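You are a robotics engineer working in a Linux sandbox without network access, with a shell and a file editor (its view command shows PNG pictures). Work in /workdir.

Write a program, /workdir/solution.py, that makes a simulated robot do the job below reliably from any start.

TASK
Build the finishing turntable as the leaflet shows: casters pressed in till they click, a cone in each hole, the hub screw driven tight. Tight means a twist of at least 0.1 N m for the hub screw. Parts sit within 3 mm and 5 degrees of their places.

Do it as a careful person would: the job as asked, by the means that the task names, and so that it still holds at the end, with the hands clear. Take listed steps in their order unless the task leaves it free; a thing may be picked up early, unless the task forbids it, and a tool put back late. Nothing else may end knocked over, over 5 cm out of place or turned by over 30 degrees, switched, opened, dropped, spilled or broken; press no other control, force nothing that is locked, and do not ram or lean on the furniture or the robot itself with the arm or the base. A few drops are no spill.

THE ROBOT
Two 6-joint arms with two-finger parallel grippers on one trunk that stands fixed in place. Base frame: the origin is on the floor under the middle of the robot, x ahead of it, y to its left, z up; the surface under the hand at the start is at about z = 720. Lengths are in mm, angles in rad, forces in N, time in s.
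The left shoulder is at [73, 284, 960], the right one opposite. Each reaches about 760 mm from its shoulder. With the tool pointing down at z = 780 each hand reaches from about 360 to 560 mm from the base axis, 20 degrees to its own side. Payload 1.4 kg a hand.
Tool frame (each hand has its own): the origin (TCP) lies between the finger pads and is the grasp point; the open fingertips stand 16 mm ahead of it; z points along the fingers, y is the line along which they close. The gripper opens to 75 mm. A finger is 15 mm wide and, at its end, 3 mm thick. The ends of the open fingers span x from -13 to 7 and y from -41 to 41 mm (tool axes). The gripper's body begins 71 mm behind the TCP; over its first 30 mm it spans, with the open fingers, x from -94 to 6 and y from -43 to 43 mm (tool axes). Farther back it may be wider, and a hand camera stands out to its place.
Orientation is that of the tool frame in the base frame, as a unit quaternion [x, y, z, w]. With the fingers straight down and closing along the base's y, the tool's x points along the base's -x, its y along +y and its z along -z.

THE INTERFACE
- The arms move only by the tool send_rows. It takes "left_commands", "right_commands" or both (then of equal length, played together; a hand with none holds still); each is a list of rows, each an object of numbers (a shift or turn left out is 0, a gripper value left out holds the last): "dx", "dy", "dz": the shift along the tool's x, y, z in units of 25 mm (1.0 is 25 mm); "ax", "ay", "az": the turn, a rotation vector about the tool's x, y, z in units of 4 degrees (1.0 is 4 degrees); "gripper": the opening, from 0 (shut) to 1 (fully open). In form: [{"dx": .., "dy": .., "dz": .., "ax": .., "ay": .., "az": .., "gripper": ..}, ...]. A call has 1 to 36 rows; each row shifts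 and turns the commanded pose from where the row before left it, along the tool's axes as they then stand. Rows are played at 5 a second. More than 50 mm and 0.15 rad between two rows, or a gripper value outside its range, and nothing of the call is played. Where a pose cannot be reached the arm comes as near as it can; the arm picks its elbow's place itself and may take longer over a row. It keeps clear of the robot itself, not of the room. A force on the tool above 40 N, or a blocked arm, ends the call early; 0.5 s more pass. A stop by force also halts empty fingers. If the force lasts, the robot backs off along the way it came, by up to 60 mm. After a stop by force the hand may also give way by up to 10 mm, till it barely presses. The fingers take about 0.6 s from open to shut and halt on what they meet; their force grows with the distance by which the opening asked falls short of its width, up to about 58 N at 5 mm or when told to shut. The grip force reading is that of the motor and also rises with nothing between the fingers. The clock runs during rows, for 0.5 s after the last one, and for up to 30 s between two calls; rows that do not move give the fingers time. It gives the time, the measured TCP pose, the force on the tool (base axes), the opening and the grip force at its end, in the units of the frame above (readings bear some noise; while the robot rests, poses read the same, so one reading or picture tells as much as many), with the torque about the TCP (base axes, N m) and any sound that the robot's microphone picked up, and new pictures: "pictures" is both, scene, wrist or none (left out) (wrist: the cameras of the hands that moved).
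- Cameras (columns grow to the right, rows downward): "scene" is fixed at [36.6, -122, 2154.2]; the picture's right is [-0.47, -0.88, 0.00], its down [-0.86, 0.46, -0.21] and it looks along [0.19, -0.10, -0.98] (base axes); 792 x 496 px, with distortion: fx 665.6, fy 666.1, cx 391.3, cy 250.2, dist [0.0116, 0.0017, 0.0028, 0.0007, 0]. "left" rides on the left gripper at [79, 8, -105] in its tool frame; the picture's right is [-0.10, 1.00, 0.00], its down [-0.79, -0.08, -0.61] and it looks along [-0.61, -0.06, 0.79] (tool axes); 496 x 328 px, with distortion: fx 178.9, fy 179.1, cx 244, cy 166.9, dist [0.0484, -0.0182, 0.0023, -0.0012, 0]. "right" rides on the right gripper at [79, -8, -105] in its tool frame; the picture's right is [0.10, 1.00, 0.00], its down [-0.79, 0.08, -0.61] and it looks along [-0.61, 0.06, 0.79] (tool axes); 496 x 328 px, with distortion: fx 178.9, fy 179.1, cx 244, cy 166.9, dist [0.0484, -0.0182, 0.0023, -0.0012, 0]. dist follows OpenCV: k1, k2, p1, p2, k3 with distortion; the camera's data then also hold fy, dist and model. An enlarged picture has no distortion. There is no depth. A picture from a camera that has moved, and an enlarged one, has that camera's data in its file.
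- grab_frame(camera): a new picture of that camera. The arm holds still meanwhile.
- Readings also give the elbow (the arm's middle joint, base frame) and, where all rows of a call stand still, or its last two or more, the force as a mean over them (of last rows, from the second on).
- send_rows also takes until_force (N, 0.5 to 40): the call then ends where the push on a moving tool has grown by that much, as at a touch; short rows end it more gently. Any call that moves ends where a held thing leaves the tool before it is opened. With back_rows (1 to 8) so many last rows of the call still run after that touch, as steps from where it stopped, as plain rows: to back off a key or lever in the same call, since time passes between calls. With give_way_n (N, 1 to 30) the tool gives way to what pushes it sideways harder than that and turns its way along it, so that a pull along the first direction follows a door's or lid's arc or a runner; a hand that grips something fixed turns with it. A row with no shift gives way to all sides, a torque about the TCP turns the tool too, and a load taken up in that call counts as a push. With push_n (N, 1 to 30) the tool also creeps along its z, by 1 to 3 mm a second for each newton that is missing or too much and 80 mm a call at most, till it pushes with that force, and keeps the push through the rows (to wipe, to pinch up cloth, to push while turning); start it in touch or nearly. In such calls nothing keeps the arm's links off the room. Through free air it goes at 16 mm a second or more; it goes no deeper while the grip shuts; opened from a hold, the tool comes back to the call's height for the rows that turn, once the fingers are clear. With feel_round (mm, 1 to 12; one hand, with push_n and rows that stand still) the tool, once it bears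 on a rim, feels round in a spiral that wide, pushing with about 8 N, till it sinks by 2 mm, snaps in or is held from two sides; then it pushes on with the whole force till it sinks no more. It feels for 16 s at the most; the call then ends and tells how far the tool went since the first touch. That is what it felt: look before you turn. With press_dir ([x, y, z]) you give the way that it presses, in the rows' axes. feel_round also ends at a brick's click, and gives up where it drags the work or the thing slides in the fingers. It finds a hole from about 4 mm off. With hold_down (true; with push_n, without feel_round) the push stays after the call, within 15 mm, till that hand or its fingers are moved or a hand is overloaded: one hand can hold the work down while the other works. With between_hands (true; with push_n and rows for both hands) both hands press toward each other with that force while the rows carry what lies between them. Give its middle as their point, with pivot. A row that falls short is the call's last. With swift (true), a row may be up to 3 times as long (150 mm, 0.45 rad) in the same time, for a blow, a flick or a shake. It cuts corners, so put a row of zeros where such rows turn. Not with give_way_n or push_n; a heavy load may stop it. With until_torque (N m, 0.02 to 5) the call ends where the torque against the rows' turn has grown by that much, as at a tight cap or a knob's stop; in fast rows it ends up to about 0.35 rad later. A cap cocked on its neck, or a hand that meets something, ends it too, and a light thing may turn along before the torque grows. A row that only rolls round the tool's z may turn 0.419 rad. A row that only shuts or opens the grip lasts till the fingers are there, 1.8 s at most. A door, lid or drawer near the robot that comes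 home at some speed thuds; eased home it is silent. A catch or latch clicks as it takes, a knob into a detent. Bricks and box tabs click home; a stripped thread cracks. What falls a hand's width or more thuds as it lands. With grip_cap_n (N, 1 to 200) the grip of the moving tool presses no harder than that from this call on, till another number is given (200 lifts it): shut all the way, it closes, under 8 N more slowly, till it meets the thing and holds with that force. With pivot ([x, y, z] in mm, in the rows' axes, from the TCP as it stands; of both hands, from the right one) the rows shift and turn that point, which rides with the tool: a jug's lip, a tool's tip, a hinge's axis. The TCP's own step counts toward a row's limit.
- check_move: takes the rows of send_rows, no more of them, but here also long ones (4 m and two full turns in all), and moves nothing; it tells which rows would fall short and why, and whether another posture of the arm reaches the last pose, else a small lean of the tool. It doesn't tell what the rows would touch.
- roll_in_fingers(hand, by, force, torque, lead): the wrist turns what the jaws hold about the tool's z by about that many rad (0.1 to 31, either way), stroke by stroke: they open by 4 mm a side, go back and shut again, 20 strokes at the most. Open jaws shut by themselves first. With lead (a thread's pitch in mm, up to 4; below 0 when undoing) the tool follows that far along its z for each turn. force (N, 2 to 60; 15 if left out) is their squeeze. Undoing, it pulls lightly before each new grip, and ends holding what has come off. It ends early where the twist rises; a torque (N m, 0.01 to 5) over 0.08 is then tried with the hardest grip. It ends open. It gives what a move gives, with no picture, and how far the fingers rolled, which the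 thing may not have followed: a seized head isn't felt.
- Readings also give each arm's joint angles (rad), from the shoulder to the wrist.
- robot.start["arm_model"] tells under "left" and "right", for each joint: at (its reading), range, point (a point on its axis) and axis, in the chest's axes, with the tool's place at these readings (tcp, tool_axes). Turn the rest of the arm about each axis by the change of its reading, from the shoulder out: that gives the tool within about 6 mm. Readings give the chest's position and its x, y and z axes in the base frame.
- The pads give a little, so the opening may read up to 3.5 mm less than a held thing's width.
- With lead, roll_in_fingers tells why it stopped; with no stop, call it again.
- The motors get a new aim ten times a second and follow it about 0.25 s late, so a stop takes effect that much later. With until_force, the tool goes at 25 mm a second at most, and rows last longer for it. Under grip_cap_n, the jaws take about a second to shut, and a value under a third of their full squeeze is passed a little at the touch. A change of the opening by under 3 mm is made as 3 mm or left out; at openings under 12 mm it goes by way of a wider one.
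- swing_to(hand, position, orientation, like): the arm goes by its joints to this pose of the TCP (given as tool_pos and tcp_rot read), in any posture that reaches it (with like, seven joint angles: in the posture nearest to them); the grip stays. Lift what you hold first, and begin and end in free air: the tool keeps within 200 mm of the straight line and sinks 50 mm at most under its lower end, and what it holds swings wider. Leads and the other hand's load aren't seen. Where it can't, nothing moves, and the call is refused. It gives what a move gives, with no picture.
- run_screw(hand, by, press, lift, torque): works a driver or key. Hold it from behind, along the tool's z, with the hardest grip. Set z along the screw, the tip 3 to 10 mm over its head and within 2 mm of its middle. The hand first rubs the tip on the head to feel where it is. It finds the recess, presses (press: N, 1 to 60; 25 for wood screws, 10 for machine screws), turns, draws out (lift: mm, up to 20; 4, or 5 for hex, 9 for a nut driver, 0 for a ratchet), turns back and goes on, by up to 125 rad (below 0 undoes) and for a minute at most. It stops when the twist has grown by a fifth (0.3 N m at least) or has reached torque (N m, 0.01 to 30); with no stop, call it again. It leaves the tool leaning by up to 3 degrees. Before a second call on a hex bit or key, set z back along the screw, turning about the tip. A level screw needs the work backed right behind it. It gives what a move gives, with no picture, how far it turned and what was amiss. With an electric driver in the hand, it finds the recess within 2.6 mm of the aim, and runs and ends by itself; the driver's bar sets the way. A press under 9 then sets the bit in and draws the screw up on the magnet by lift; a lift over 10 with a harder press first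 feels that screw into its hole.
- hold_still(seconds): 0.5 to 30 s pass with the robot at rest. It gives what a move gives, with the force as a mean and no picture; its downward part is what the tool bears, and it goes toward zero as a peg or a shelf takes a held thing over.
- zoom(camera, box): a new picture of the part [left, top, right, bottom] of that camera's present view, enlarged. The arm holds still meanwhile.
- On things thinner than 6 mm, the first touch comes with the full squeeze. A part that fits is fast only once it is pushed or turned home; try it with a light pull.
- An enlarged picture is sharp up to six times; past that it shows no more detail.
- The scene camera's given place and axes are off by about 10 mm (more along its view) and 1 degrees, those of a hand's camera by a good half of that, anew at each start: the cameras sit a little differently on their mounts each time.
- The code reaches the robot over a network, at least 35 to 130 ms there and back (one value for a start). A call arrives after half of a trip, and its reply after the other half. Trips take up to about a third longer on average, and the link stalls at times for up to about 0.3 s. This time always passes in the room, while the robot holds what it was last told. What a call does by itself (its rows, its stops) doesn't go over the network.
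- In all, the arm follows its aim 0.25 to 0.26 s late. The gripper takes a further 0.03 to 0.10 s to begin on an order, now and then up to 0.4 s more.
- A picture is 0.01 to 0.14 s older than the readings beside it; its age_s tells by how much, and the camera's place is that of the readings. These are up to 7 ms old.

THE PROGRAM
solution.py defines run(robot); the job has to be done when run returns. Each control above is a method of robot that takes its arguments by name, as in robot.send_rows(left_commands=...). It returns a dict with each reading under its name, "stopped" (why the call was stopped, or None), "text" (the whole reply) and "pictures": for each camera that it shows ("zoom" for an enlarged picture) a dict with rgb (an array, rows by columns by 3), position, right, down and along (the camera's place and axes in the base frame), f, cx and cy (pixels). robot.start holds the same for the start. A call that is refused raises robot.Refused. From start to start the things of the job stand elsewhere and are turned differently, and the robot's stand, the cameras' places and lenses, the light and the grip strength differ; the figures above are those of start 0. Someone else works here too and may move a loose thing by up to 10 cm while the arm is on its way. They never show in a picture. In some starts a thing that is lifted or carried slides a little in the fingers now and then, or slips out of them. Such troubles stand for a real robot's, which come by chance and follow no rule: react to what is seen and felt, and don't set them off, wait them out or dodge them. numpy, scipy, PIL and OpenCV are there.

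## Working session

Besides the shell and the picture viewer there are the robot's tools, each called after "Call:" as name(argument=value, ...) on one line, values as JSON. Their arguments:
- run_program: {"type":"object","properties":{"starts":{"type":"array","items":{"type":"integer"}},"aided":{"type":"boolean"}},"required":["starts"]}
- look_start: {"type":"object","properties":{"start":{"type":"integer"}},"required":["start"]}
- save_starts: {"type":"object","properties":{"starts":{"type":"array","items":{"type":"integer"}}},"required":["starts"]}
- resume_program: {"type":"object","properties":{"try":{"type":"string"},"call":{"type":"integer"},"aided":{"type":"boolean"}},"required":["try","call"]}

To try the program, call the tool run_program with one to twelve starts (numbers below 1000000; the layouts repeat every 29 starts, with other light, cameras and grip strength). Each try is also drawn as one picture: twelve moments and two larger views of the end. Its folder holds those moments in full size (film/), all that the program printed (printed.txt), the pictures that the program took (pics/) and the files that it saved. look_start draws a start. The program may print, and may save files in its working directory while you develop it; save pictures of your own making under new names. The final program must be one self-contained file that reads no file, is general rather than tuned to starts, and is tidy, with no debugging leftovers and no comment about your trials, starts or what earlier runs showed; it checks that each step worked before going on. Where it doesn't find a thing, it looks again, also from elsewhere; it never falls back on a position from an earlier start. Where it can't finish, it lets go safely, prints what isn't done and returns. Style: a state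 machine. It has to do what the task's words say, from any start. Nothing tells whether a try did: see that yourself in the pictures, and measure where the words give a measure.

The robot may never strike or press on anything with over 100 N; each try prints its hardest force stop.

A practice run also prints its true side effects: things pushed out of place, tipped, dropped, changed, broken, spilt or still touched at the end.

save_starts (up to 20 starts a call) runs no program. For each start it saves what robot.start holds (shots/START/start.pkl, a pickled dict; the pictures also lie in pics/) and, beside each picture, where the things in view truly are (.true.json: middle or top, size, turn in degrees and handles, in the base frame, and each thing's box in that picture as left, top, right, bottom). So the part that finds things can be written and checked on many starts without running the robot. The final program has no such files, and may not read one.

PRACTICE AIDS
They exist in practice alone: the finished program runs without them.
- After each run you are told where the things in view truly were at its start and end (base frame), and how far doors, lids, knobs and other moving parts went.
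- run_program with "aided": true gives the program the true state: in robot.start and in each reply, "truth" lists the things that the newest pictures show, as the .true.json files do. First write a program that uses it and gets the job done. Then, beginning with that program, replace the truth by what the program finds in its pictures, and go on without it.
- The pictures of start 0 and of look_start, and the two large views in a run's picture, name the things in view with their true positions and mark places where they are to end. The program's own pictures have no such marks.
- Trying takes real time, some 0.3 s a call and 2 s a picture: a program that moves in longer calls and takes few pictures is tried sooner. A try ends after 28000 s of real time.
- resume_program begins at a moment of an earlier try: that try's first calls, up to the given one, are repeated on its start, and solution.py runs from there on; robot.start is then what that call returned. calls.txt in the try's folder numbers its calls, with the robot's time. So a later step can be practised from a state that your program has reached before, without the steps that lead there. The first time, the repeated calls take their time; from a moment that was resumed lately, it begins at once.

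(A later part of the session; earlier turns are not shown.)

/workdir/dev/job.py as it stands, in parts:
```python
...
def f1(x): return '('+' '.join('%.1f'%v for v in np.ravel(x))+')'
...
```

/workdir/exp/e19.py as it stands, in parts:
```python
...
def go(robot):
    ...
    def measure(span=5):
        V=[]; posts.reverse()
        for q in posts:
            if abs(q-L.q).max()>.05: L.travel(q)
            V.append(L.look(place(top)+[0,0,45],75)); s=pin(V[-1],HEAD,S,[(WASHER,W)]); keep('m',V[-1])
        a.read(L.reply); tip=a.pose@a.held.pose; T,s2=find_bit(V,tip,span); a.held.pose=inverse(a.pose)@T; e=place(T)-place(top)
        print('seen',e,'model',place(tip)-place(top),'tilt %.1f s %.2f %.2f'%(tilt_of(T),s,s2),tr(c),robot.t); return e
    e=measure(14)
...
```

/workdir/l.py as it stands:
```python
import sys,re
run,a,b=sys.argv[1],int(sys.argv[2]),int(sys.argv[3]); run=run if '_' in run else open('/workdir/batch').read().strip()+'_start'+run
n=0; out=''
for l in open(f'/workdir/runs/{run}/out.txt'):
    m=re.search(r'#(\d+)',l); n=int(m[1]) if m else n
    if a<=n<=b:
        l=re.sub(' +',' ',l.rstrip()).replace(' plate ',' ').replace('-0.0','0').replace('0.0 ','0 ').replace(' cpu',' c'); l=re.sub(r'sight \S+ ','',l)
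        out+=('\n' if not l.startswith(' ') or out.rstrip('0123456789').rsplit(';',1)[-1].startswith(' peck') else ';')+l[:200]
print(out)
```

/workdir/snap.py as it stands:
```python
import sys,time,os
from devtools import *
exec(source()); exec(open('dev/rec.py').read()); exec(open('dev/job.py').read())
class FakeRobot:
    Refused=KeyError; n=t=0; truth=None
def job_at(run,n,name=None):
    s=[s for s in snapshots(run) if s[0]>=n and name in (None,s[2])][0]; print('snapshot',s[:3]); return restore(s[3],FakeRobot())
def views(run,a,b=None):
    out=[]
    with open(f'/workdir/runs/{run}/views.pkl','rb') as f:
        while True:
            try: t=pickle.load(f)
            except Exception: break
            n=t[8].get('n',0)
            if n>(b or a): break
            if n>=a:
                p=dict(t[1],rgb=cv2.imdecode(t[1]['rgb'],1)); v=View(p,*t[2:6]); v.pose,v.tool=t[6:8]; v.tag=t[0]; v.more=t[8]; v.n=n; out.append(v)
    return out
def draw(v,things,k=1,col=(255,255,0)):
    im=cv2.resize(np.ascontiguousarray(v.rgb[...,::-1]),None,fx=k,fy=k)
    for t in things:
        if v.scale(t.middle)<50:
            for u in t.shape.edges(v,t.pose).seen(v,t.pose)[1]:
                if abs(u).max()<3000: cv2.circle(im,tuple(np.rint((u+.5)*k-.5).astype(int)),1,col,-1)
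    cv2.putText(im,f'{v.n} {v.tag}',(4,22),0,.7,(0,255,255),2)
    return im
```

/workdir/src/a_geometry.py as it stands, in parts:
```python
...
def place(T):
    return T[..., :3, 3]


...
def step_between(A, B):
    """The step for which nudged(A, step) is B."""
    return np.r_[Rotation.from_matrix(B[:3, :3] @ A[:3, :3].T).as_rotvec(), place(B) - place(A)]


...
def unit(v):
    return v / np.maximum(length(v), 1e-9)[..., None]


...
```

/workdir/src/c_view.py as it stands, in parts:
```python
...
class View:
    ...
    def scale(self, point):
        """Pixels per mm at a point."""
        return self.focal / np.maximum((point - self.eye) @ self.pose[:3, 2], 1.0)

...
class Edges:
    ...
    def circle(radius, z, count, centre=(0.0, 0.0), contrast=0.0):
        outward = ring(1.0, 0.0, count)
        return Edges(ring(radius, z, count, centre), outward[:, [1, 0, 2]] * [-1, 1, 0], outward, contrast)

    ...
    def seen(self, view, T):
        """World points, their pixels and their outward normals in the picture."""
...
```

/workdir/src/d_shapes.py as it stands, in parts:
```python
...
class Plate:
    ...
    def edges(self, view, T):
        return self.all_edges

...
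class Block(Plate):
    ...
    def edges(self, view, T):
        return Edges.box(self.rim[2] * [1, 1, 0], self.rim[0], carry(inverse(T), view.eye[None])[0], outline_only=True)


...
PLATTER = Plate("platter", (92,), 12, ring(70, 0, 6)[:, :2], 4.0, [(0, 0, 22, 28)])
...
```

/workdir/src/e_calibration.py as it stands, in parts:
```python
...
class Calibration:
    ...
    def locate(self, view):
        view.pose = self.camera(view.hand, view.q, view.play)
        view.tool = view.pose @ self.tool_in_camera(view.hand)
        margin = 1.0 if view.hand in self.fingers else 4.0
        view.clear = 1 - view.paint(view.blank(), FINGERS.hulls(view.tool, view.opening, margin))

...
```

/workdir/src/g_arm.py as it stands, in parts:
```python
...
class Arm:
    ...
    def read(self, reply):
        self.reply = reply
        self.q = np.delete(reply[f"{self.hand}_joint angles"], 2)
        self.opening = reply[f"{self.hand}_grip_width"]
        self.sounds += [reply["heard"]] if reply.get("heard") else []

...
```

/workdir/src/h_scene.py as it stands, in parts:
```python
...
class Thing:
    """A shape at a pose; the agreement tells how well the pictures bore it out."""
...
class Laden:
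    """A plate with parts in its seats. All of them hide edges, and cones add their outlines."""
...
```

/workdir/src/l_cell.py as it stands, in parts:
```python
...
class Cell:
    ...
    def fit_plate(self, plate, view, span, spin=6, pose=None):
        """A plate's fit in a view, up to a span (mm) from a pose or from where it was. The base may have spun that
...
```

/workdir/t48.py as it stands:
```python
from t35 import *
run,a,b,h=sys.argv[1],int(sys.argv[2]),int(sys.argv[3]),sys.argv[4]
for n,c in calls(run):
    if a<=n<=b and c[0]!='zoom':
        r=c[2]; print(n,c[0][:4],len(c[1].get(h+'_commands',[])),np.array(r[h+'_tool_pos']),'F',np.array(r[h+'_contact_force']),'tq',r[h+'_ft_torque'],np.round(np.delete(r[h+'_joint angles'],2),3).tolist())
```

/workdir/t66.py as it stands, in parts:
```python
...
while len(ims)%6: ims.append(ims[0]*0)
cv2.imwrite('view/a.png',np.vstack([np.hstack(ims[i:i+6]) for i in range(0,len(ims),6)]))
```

```bash
cd /workdir; python l.py 14 1148 1264 | cut -c1-240 | tail -42;  python t48.py 033_start14 1206 1232 right | cut -c1-150; grep -n "HEARD" runs/033_start14/out.txt | tail -3
```

```text
#1158 1930s c277 SEAT_BIT 0; platter 0.76 (0 0.5 -0.3 -0.7) #1164; pin 0.66; pin 0.55; bit 0.66 vs guess (2.8 3.5 1.7) miss (2.2 5.9 28.8) tilt 2.1; steer 4 (-2.1 0.9 -3.3) -> (-0.4 -0.3 -2.8) tilt 0.6 J3 1.66; pin 0.54; pin 0.64; bit 0.47 
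#1211 2044s c283 DRIVE 0; HEARD click #1225
#1227 2076s c283 RETURN_DRIVER 0; steer 4 (-0.6 0.9 -3.4) -> (-0.8 0.8 -3.4) tilt 0.8 J3 1.44; pin 0.94; pin 0.62; bit 0.54 vs guess (5.6 2.9 0.5) miss (159.1 -183.0 -6.2) tilt 0.6; bit on block, miss (6.1 1.2 -0.5) #1237; steer 0 (-0.4 -0.
#1245 2118s c284 CHOOSE 0
#1245 2118s c284 REVIEW 0; platter 0.10 (-16.3 1.8 5.6 -0.1) #1248; platter 0.35 (6.9 -17.5 29.5 -0.3) #1250; platter 0.80 (8.2 -19.5 20 0.4) #1250; platter 0.16 (1.0 -63.7 -117.9 -0.6) #1250; platter 0.18 (8.9 4.2 -137.9 -0.1) #1250; platt
REVIEW: the platter had moved
#1250 2131s c285 RECOVER 0
#1252 2133s c285 CHOOSE 0
#1252 2133s c285 REVIEW 0; platter 0.35 (2.2 -0.4 -3.1 0.4) #1254; platter 0.34 (-1.3 0.5 10.3 -0.8) #1256; platter 0.79 (0 -0.4 -0.3 -0.2) #1256; platter 0.25 (25.0 -51.8 -133.2 0.0) #1256; platter 0.21 (23.2 -4.3 36.1 -1.7) #1256; platter
REVIEW: the platter had moved
#1256 2140s c285 RECOVER 0
#1258 2142s c286 CHOOSE 0
#1258 2142s c286 REVIEW 0; platter 0.37 (1.4 -0.1 -1.9 -0.6) #1260; platter 0.34 (-0.8 0.7 11.2 -0.6) #1262; platter 0.81 (0.1 -0.4 0.3 0.1) #1262; platter 0.18 (17.0 -50 -134.2 -0.6) #1262; platter 0.19 (22.2 13.1 36.2 -1.5) #1262; platter
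REVIEW: the platter had moved
#1262 2148s c287 RECOVER 0
#1264 2151s c287 CHOOSE 0
#1264 2151s c287 FINISH 0
The turntable is built.
END t 2157 calls 1265 c 287 mem 281
END wall 60 min
END painting cone (398 111 782)t0 (467 106 782)t0 (459 -15 782)t0 (389 -10 782)t0 (498 43 782)t0 (359 53 782)t0
END ball caster (464 101 743)t0 (401 106 743)t0 (492 43 743)t0 (364 53 743)t0 (456 -9 743)t0 (392 -4 743)t0
END bronze sleeve (428 48 764)t0
END hub washer (429 48 788)t0
END hub screw
END turntable platter (428 48 769)t0
END turntable base (428 48 753)t0
END []
1206 swin 0 [ 456.5   28.8 1013.2] F [ 0.1  0.3 -3.4] tq [0.02, -0.01, 0.01] [0.684, 0.267, 1.667, 0.227, 1.534, -0.038]
1207 send 5 [ 455.6   28.  1011.1] F [ 1.6  1.6 -0.4] tq [0.13, -0.07, -0.02] [0.682, 0.269, 1.669, 0.234, 1.532, -0.037]
1209 send 0 [ 455.3   28.2 1010.6] F [ 0.8  0.7 -0.9] tq [0.08, -0.08, 0.02] [0.682, 0.269, 1.67, 0.23, 1.531, -0.037]
1210 send 0 [ 455.4   27.9 1010.6] F [ 0.1  1.2 -0.7] tq [0.09, -0.11, 0.0] [0.682, 0.269, 1.672, 0.23, 1.531, -0.037]
1212 swin 0 [ 455.9   28.2 1011.7] F [-0.4  0.9 -2.7] tq [0.03, -0.02, 0.0] [0.682, 0.267, 1.67, 0.229, 1.531, -0.037]
1213 send 6 [ 453.4   28.7 1007.6] F [1.6 0.6 4.4] tq [0.29, -0.29, 0.01] [0.686, 0.271, 1.674, 0.234, 1.529, -0.035]
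1214 send 8 [ 453.8   29.  1006. ] F [1.8 0.4 4.5] tq [0.36, -0.39, 0.0] [0.686, 0.274, 1.674, 0.232, 1.529, -0.035]
1215 send 8 [ 454.    28.9 1005.1] F [1.8 2.  4.1] tq [0.4, -0.38, 0.01] [0.686, 0.274, 1.676, 0.23, 1.531, -0.033]
1216 send 8 [ 454.1   28.7 1004.3] F [2.  2.4 5.2] tq [0.39, -0.35, 0.0] [0.686, 0.276, 1.679, 0.227, 1.531, -0.033]
1217 send 8 [ 454.2   28.7 1003.8] F [2.1 1.5 4.6] tq [0.37, -0.37, 0.04] [0.686, 0.276, 1.679, 0.227, 1.531, -0.033]
1218 send 8 [ 454.2   29.  1003.2] F [2.9 2.4 4.3] tq [0.42, -0.37, 0.02] [0.686, 0.278, 1.679, 0.225, 1.531, -0.033]
1219 send 8 [ 454.5   28.2 1002.6] F [1.9 2.2 4.1] tq [0.39, -0.38, -0.04] [0.684, 0.278, 1.682, 0.223, 1.531, -0.033]
1220 send 8 [ 454.5   28.2 1002.1] F [2.3 2.7 4.4] tq [0.43, -0.46, 0.0] [0.684, 0.278, 1.684, 0.222, 1.531, -0.033]
1221 send 8 [ 454.6   28.3 1001.5] F [1.7 1.8 4.1] tq [0.39, -0.4, 0.01] [0.684, 0.279, 1.684, 0.22, 1.531, -0.033]
1222 send 8 [ 454.3   28.6 1000.6] F [2.4 1.5 4.7] tq [0.41, -0.38, 0.15] [0.684, 0.279, 1.688, 0.216, 1.531, -0.033]
1223 send 8 [ 453.7   29.3 1000.5] F [1.7 0.1 6.9] tq [0.29, -0.19, 0.5] [0.684, 0.279, 1.688, 0.216, 1.518, -0.052]
1224 send 8 [ 444.9   38.6 1000.3] F [-0.3  1.9  3.6] tq [0.74, -0.4, 0.54] [0.693, 0.279, 1.689, 0.216, 1.468, -0.061]
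1225 send 8 [442.5  40.2 999.8] F [1.  1.4 7.1] tq [0.3, 0.03, 0.33] [0.693, 0.279, 1.689, 0.22, 1.457, -0.038]
1226 swin 0 [ 443.5   41.5 1003.7] F [ 0.2 -0.6 -0.7] tq [-0.23, 0.17, 0.17] [0.693, 0.276, 1.688, 0.211, 1.454, -0.038]
1227 send 8 [ 444.7   39.8 1026.3] F [-0.3  0.8 -4.5] tq [-0.01, -0.02, -0.01] [0.689, 0.262, 1.618, 0.29, 1.454, -0.04]
1228 send 0 [ 445.3   39.5 1027.9] F [ 1.4  0.1 -4.9] tq [0.04, -0.09, -0.03] [0.688, 0.26, 1.616, 0.29, 1.454, -0.04]
1229 send 19 [ 598.  -151.  1024.3] F [ 4.3  1.1 -2.3] tq [-0.01, 0.04, 0.03] [0.344, 0.447, 1.389, 0.328, 1.862, 0.152]
1230 send 6 [ 602.7 -156.  1007.4] F [ 0.6  0.6 -1.1] tq [0.0, 0.07, -0.06] [0.33, 0.459, 1.438, 0.264, 1.852, 0.145]
1231 send 3 [ 602.4 -155.3 1008. ] F [-1.3  0.2 -2.8] tq [-0.01, 0.05, -0.06] [0.33, 0.459, 1.436, 0.264, 1.848, 0.145]
1232 send 3 [ 602.2 -155.3 1007.8] F [-0.4  0.3 -3.7] tq [0.08, -0.04, -0.01] [0.332, 0.459, 1.436, 0.265, 1.848, 0.145]
200:    HEARD snap #401
230:    HEARD snap #451
687:    HEARD click #1225
```

```bash
cd /workdir; for s in 16:842:860 27:650:668 4:785:795 16:949:958; do IFS=: read a b c <<<$s; python l.py $a $b $c | cut -c1-200 | grep "^#.*\(REVIEW\|CHECK\)"; done; cat > t68.py <<'E'
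exec(open('snap.py').read())
ims=[]
for spec in sys.argv[1:]:
    st,n=spec.split(':'); run='033_start'+st; n=int(n)
    job=job_at(run,n); v=views(run,n+1,n+8)[0]; job.cell.calibration.locate(v)
    fit=job.cell.fit_plate(PLATTER,v,8,12)
    seats=[s for s in job.scene.fitted if s.plate is PLATTER]
    print(spec,v.n,'%.2f %.2f'%(fit.support,fit.in_sight),'up %.2f'%unit(v.eye-place(fit.pose))[2],f1(step_between(job.scene.fixtures[PLATTER].pose,fit.pose)*[57,57,57,1,1,1]),len(seats),'scale %.1f'%v.scale(place(fit.pose)))
    ims.append(cv2.resize(draw(v,[Thing(Laden(PLATTER,seats),fit.pose)] if 0 else [],1),(620,410)))
    L=Laden(PLATTER,seats); k=620/v.size[0]
    for u in L.edges(v,fit.pose).seen(v,fit.pose)[1]: cv2.circle(ims[-1],tuple(np.rint(u*k).astype(int)),1,(255,255,0),-1)
while len(ims)%3: ims.append(ims[0]*0)
cv2.imwrite('view/a.png',np.vstack([np.hstack(ims[i:i+3]) for i in range(0,len(ims),3)]))
E
python t68.py 14:1252 16:842 27:650 4:785 16:949 14:1134
```

```text
#842 1440s c245 REVIEW washer 2; platter 0.28 (-3.2 -0.1 1.5 1.5) #846; platter 0.78 (0.4 -0.1 1.4 1.3) #848; platter 0.20 (-26.9 -1.0 34.5 1.0) #848; platter 0.13 (-13.2 -25.7 78.2 2.6) #848; platter
#850 1458s c246 REVIEW washer 2; platter 0.29 (-3.4 0.9 -0.1 0.6) #852; platter 0.77 (-0.1 -0.4 -0.3 -0.1) #854; platter 0.15 (-28.4 -4.6 35.2 -0.1) #854; platter 0.14 (-12.5 -25.4 75.3 0.4) #854; pla
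#856 1464s c247 REVIEW washer 2; platter 0.27 (-3.1 0.5 0.6 0.4) #858; platter 0.76 (0.1 -0.9 0.2 -0.5) #860; platter 0.16 (-28.5 -5.4 35.8 -0.6) #860; platter 0.15 (0.2 -25.5 69.2 0.7) #860; platter 
#650 1087s c257 REVIEW washer 2; platter 0.33 (-2.4 -0.2 0.5 -0.3) #654; platter 0.67 (-0.1 0.3 0 0.2) #656; platter 0.25 (7.0 -0.3 -9.5 -1.8) #656; platter 0.18 (-13.1 11.0 2.6 -0.7) #656; platter 0.
#658 1103s c258 REVIEW washer 2; platter 0.31 (-2.0 -1.3 1.5 -1.6) #661; platter 0.69 (0.1 -0.7 -0.4 -0.1) #663; platter 0.24 (8.3 -1.7 -11.1 -1.9) #663; platter 0.17 (-14.8 10.3 5.0 0.6) #663; platte
#665 1111s c259 REVIEW washer 2; platter 0.33 (-2.4 0 0.6 -0.2) #668
#785 1266s c211 CHECK screw 1; platter 0.73 (0 -0.4 -1.2 -2.0) #788; platter 0.39 (-1.8 1.0 0.3 -0.1) #792; platter 0.84 (0 -1.1 0.9 1.5) #794; platter 0.28 (1.7 -9.2 10.7 0.7) #794; platter 0.19 (16.
#949 1609s c257 CHECK screw 1; platter 0.31 (-3.0 1.2 -1.5 0) #954; platter 0.31 (-2.6 0.2 8.4 -1.0) #956; platter 0.78 (0 0.5 -1.5 0.6) #956; platter 0.15 (23.8 30.6 39.6 -0.7) #956; platter 0.26 (-3
#958 1630s c258 CHECK screw 1
snapshot (1252, 2133.4, 'CHOOSE')
14:1252 1254 0.35 0.99 up 0.89 (0.5 -0.2 2.2 -0.4 -3.1 0.4) 8 scale 1.3
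snapshot (842, 1440.0, 'CHOOSE')
16:842 846 0.28 0.98 up 0.88 (0.1 0.7 -3.2 -0.1 1.5 1.5) 6 scale 1.3
snapshot (650, 1087.3, 'CHOOSE')
27:650 654 0.33 0.98 up 0.89 (0.5 -0.8 -2.4 -0.2 0.5 -0.3) 6 scale 1.3
snapshot (785, 1265.7, 'CHECK')
4:785 788 0.73 0.83 up 0.92 (-0.3 -0.2 -0.0 -0.4 -1.2 -2.0) 8 scale 1.2
snapshot (949, 1608.8, 'CHECK')
16:949 954 0.31 0.91 up 0.90 (0.3 -0.0 -3.0 1.2 -1.5 -0.0) 8 scale 1.2
snapshot (1134, 1883.8, 'CHECK')
14:1134 1136 0.33 0.91 up 0.90 (0.2 -0.1 -3.1 0.6 0.5 0.3) 8 scale 1.2
```

View /workdir/view/a.png

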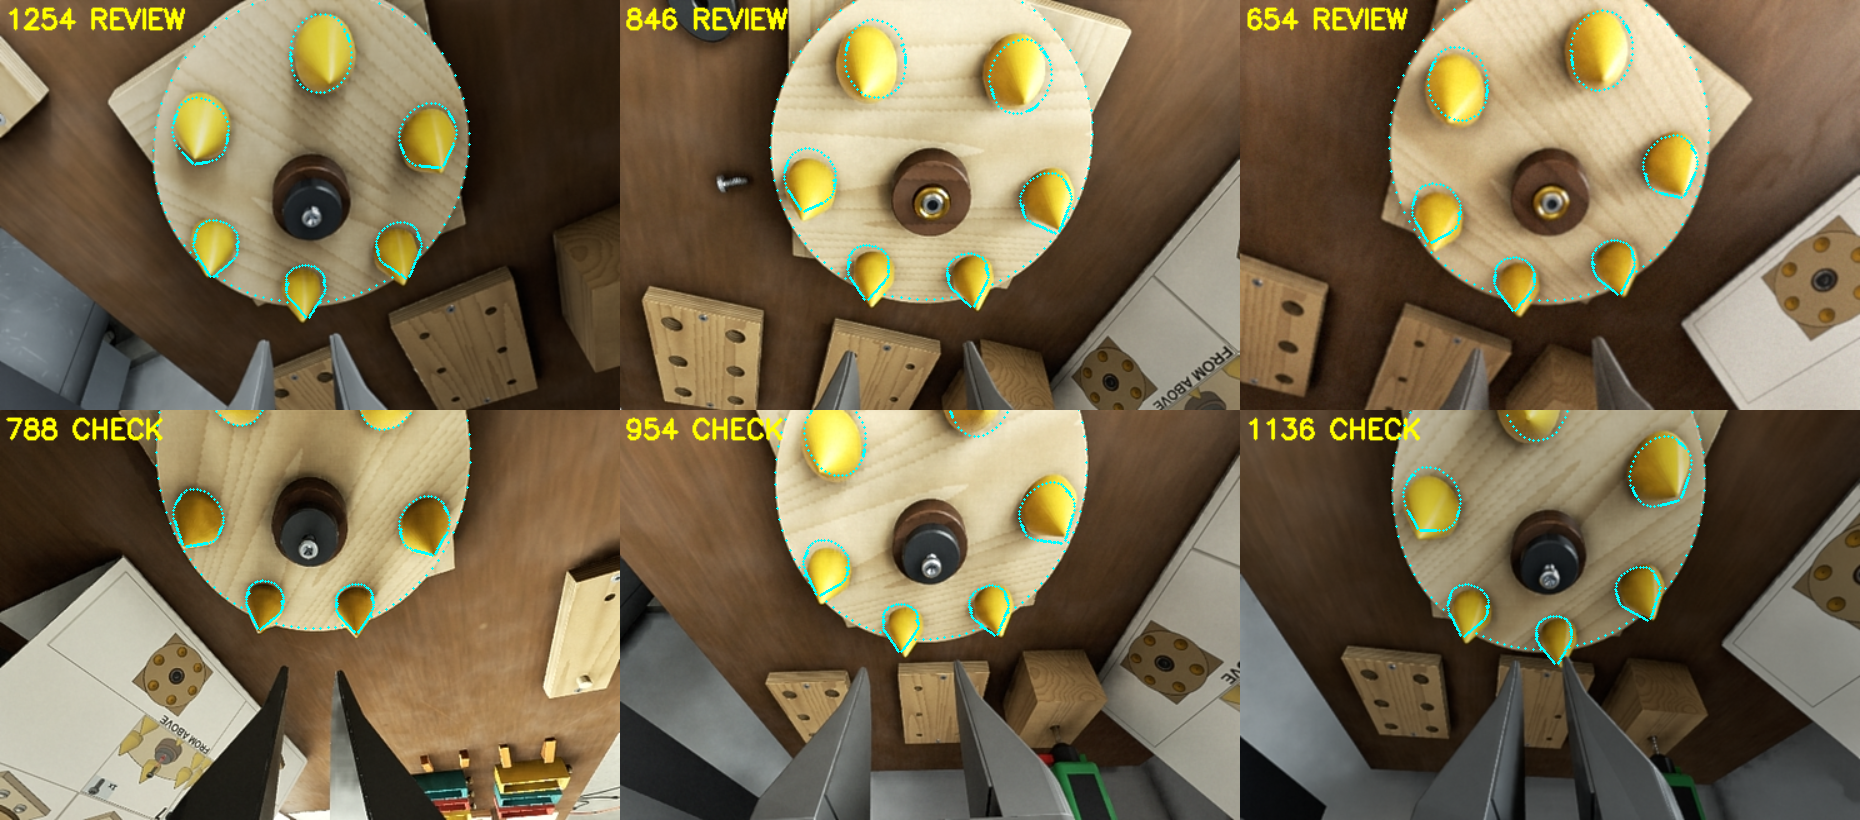

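```bash
cd /workdir; wc src/*; cat dev/job.py | head -150
```

```text
   160    719   5309 src/a_geometry.py
   263   1694  13362 src/c_view.py
   302   2124  16465 src/d_shapes.py
   162    948   8335 src/e_calibration.py
   179   1326  10347 src/f_plates.py
   219   1200  10548 src/g_arm.py
   227   1286  11398 src/h_scene.py
   190   1460  11966 src/i_parts.py
   152   1061   8682 src/j_pilot.py
   230   1592  12932 src/k_hand.py
   226   1319  12307 src/l_cell.py
   107    733   6059 src/m_plan.py
   609   3036  29115 src/n_job.py
  3026  18498 156825 total
# ---- dev wrapper for the whole job
import zlib as _zl, io as _io, os as _os, resource as _res
NAMES={'painting cone':CONE,'ball caster':CASTER,'bronze sleeve':SLEEVE,'hub washer':WASHER,'hub screw':SCREW,'turntable platter':PLATTER,'turntable base':BASE}
SHAPES={s.name:s for s in (BASE,PLATTER,PLATTER_RIM,CASTER_TRAY,CONE_TRAY,HUB_TRAY,BLOCK,DRIVER,HEAD,*KIT)}
_G=globals()
class _P(_pk.Pickler):
    def persistent_id(s,o):
        if o is s.job.robot: return ('robot',)
        if o is s.job.scene.ground: return ('ground',)
        if isinstance(o,(Plate,Solid,Driver)): return ('shape',o.name)
        if isinstance(o,type) and _G.get(o.__name__) is o: return ('class',o.__name__)
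        if isinstance(o,np.ndarray) and o.dtype==np.uint8 and o.ndim==3: return ('zeros',o.shape)
class _U(_pk.Unpickler):
    def persistent_load(s,p):
        return {'robot':lambda:s.robot,'ground':lambda:np.zeros(FINE.shape,np.float32),'shape':lambda:SHAPES[p[1]],'class':lambda:_G[p[1]],'zeros':lambda:np.zeros(p[1],np.uint8)}[p[0]]()
def snapshot(job,state):
    b=_io.BytesIO(); p=_P(b); p.job=job; p.dump(job)
    with open('states.pkl','ab') as f: _pk.dump((job.robot.n,job.robot.t,state.name,_zl.compress(b.getvalue())),f)
def snapshots(run):
    with open(f'/workdir/runs/{run}/states.pkl','rb') as f:
        while True:
            try: yield _pk.load(f)
            except Exception: return
def restore(blob,robot):
    u=_U(_io.BytesIO(_zl.decompress(blob))); u.robot=robot; job=u.load(); job.scene.lay_ground()
    class R: start=_pk.load(open('/workdir/runs/014_start0/log.pkl','rb'))[2]
    fresh=Job(R)
    for a,b in [(job,fresh),(job.cell,fresh.cell),(job.scene,fresh.scene),*zip(job.cell.arms.values(),fresh.cell.arms.values())]:
        for k,v in vars(b).items():
            if k not in vars(a) and k not in ('steps','filled','cones'): setattr(a,k,v)
    return job
def f1(x): return '('+' '.join('%.1f'%v for v in np.ravel(x))+')'
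def f0(x): return '('+' '.join('%.0f'%v for v in np.ravel(x))+')'
def true_near(robot,shape,p):
    ts=[t for t in robot.truth or [] if NAMES.get(t['name']) is shape]
    if not ts: return ''
    t=min(ts,key=lambda t:length(np.array(t['centre'])-p)); return f"T{f0(t['centre'])}t{t['tilt']}"
def around(cls,name,after):
    f=getattr(cls,name) if not isinstance(cls,dict) else cls[name]
    def g(*a,**k):
        t0=_time.process_time(); r=f(*a,**k); after(r,_time.process_time()-t0,*a,**k); return r
    if isinstance(cls,dict): cls[name]=g
    else: setattr(cls,name,g)
def say(*a): print('   ',*a)
def instrument(robot):
    S={'state':''}
    def kept(v,dt,a,*b,**k): keep(S['state'],v,n=robot.n,held=a.held and (a.held.shape.name,a.held.pose))
    around(Arm,'picture',kept)
    around(Hand,'peck',lambda r,dt,a,rim:say('peck depth %.1f'%r,'#%d'%robot.n))
    steer=Arm.steer
    def st2(a,target,point,tol,*b):
        n=robot.n; m0=target-place(a.pose@shift(*point)); steer(a,target,point,tol,*b); m=target-place(a.pose@shift(*point)); w=a.sinking(point)[0]
        if np.max(tol)>3: m,m0=[np.r_[(x+w*x[2])[:2],x[2]] for x in (m,m0)]
        say('steer',robot.n-n,f1(m0),'->',f1(m),'tilt %.1f'%tilt_of(a.pose@a.held.pose) if a.held else '','J3 %.2f'%a.q[2])
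    Arm.steer=st2
    touch=Hand.touch_at
    def tch(a,h):
        b=a.foot; touch(a,h); m=a.foot-place(S['job'].move.seat.mouth); say('touch corr',f1(a.foot-b),'miss',f1(m[:2]))
    Hand.touch_at=tch
    around(Cell,'relate_platter',lambda r,dt,c,a,h:say('touch platter miss',f1(a.foot-place(S['job'].move.seat.mouth))))
    def filled(r,dt,seat,views):
        fit=fit_pose(seat,np.eye(4) if r is None else r,views,spread_matrix(4,3),(4.0,2.5,1.5,1.0,0.6) if r is None else (0.6,))
        say('seat',seat.holds(r),'%.1f mm %.1f deg %.2f'%(length(carry(fit.pose,seat.shape.middle)-seat.shape.middle)[0],tilt_of(fit.pose),fit.support),f1([cone_votes(v,fit.pose) for v in views]) if seat.shape is CONE else '',f0(seat.middle),true_near(robot,seat.shape,seat.middle))
    around(Seat,'find',filled)
    around(Hand,'lower_into',lambda r,dt,a,g,s:say('lowered %.1f'%r,'#%d'%robot.n))

    def insp(r,dt,a):
        p=a.held.pose; say('held %.2f'%r,f1(a.pinched(p)),'lean %.1f %.1f'%(np.degrees(np.arctan2(p[0,2],-p[2,2])),np.degrees(np.arcsin(p[1,2]))),'h %.1f'%((a.pinched(p)-place(p))@p[:3,2]),'w',a.opening)
    around(Hand,'inspect',insp)
    around(Cell,'fit_plate',lambda r,dt,c,plate,view,*b:say('plate',plate.name,'%.2f'%r.support,'sight %.2f'%r.in_sight,f1(step_between(c.scene.fixtures[plate].pose,r.pose)[2:]*[57.3,1,1,1]),'#%d'%robot.n))
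    around(_G,'find_parts',lambda r,dt,sc,*b:say('found %.0fs'%dt,'; '.join(f'{p.shape.name}{f0(p.middle)}t{tilt_of(p.pose):.0f} a{p.agreement:.2f} {true_near(robot,p.shape,p.middle) if len(r)<5 else ""}' for p in r)))
    around(_G,'relocate',lambda r,dt,sc,part,*b:say('reloc',None if r is None else f1(place(r)-place(part.pose))))
    def pm(m,dt,c,part,*b):
        say('plan %.0fs'%dt,m and f"{m.arm.hand} cost {m.cost:.1f} {'seat' if m.seat else 'TABLE'}{f0(place(m.setting@m.grasp))} t{tilt_of(m.setting@m.grasp):.0f} slant {180-tilt_of(m.taking):.0f}/{180-tilt_of(m.setting):.0f} open {m.opening}")
    around(_G,'plan_move',pm)
    around(Cell,'relate_bit',lambda r,dt,c,a,m:say('bit on block, miss',f1(a.foot-place(m)),'#%d'%robot.n))
    around(_G,'pin',lambda r,dt,*b:say('pin %.2f'%r))
    around(_G,'find_bit',lambda r,dt,v,g,s:say('bit %.2f'%r[1],'vs guess',f1(place(r[0])-place(g)),'miss',f1(place(r[0])-place(S['job'].screw_top)),'tilt %.1f'%tilt_of(r[0])))
    around(Hand,'grip',lambda r,dt,a,p:say('grip',a.opening))
    around(Calibration,'find_fingers',lambda r,dt,c,h,v:say('fingers',h,r))
    read=Arm.read
    def rd(a,reply):
        if reply.get('heard') and reply is not getattr(a,'reply',None): say('HEARD',reply['heard'],'#%d'%robot.n)
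        read(a,reply)
    Arm.read=rd
    step=Job.step
    def st(job,state):
        S['state']=state.name; S['job']=job
        if job.cell.survey is None: snapshot(job,state)
        print(f'#{robot.n} {robot.t:.0f}s cpu{_time.process_time():.0f} {state.name}',job.free[0].shape.name if job.free else '',len(job.free))
        age=(_time.time()-T0)/60
        alive=[d for d in _os.listdir('..') if d[:3]==_os.path.basename(_os.getcwd())[:3] and _os.path.exists(f'../{d}/out.txt') and not _os.path.exists(f'../{d}/done')]
        if STOP(job,state) or age>CAP or (age>SOFT and len(alive)<=FEW) or job.troubles>TROUBLES and not job.quitting:
            print('STOPPED age %.0f'%age); raise SystemError('stop')
        return step(job,state)
    Job.step=st
    for name in [s.name.lower() for s in State if s is not State.DONE]:
        def wrap(f):
            def g(job):
                try: return f(job)
                except (ValueError,IndexError): _tb.print_exc(file=_sys.stdout); raise
            return g
        setattr(Job,name,wrap(getattr(Job,name)))
    return S
def verdict(robot):
    robot.grab_frame(camera='scene'); T=robot.truth or []
    get=lambda n:[t for t in T if t['name']==n]
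    for n in NAMES:
        print('END',n,' '.join(f"{f0(t['centre'])}t{t['tilt']}" for t in get(n)))
    print('END',[(t['name'][-5:],t['centre'],t.get('tilt',t.get('now'))) for t in T if 'screwdriver' in t['name']])
STOP,CAP,SOFT,FEW,TROUBLES=(lambda job,state:False),85,62,2,12
T0=_time.time()
def go(robot):
    S=instrument(robot)
    try:
        if robot.start['time_s']>0:
            run=open('/workdir/resume.txt').read().split()[0]; t=robot.start['time_s']
            n,t0,name,blob=min(snapshots(run),key=lambda s:abs(s[1]-t)+1e-9*s[0]); print('resumed',n,t0,t,name)
            job=restore(blob,robot); robot.n,robot.t=n,t
            job.run(State[name])
        else: Job(robot).run()
    except SystemError: pass
    finally:
        print('END t %.0f calls %d cpu %.0f mem %d'%(robot.t,robot.n,_time.process_time(),_res.getrusage(0).ru_maxrss/1024))
        print('END wall %.0f min'%((_time.time()-T0)/60)); open('done','w')
        if robot.truth: verdict(robot)
```

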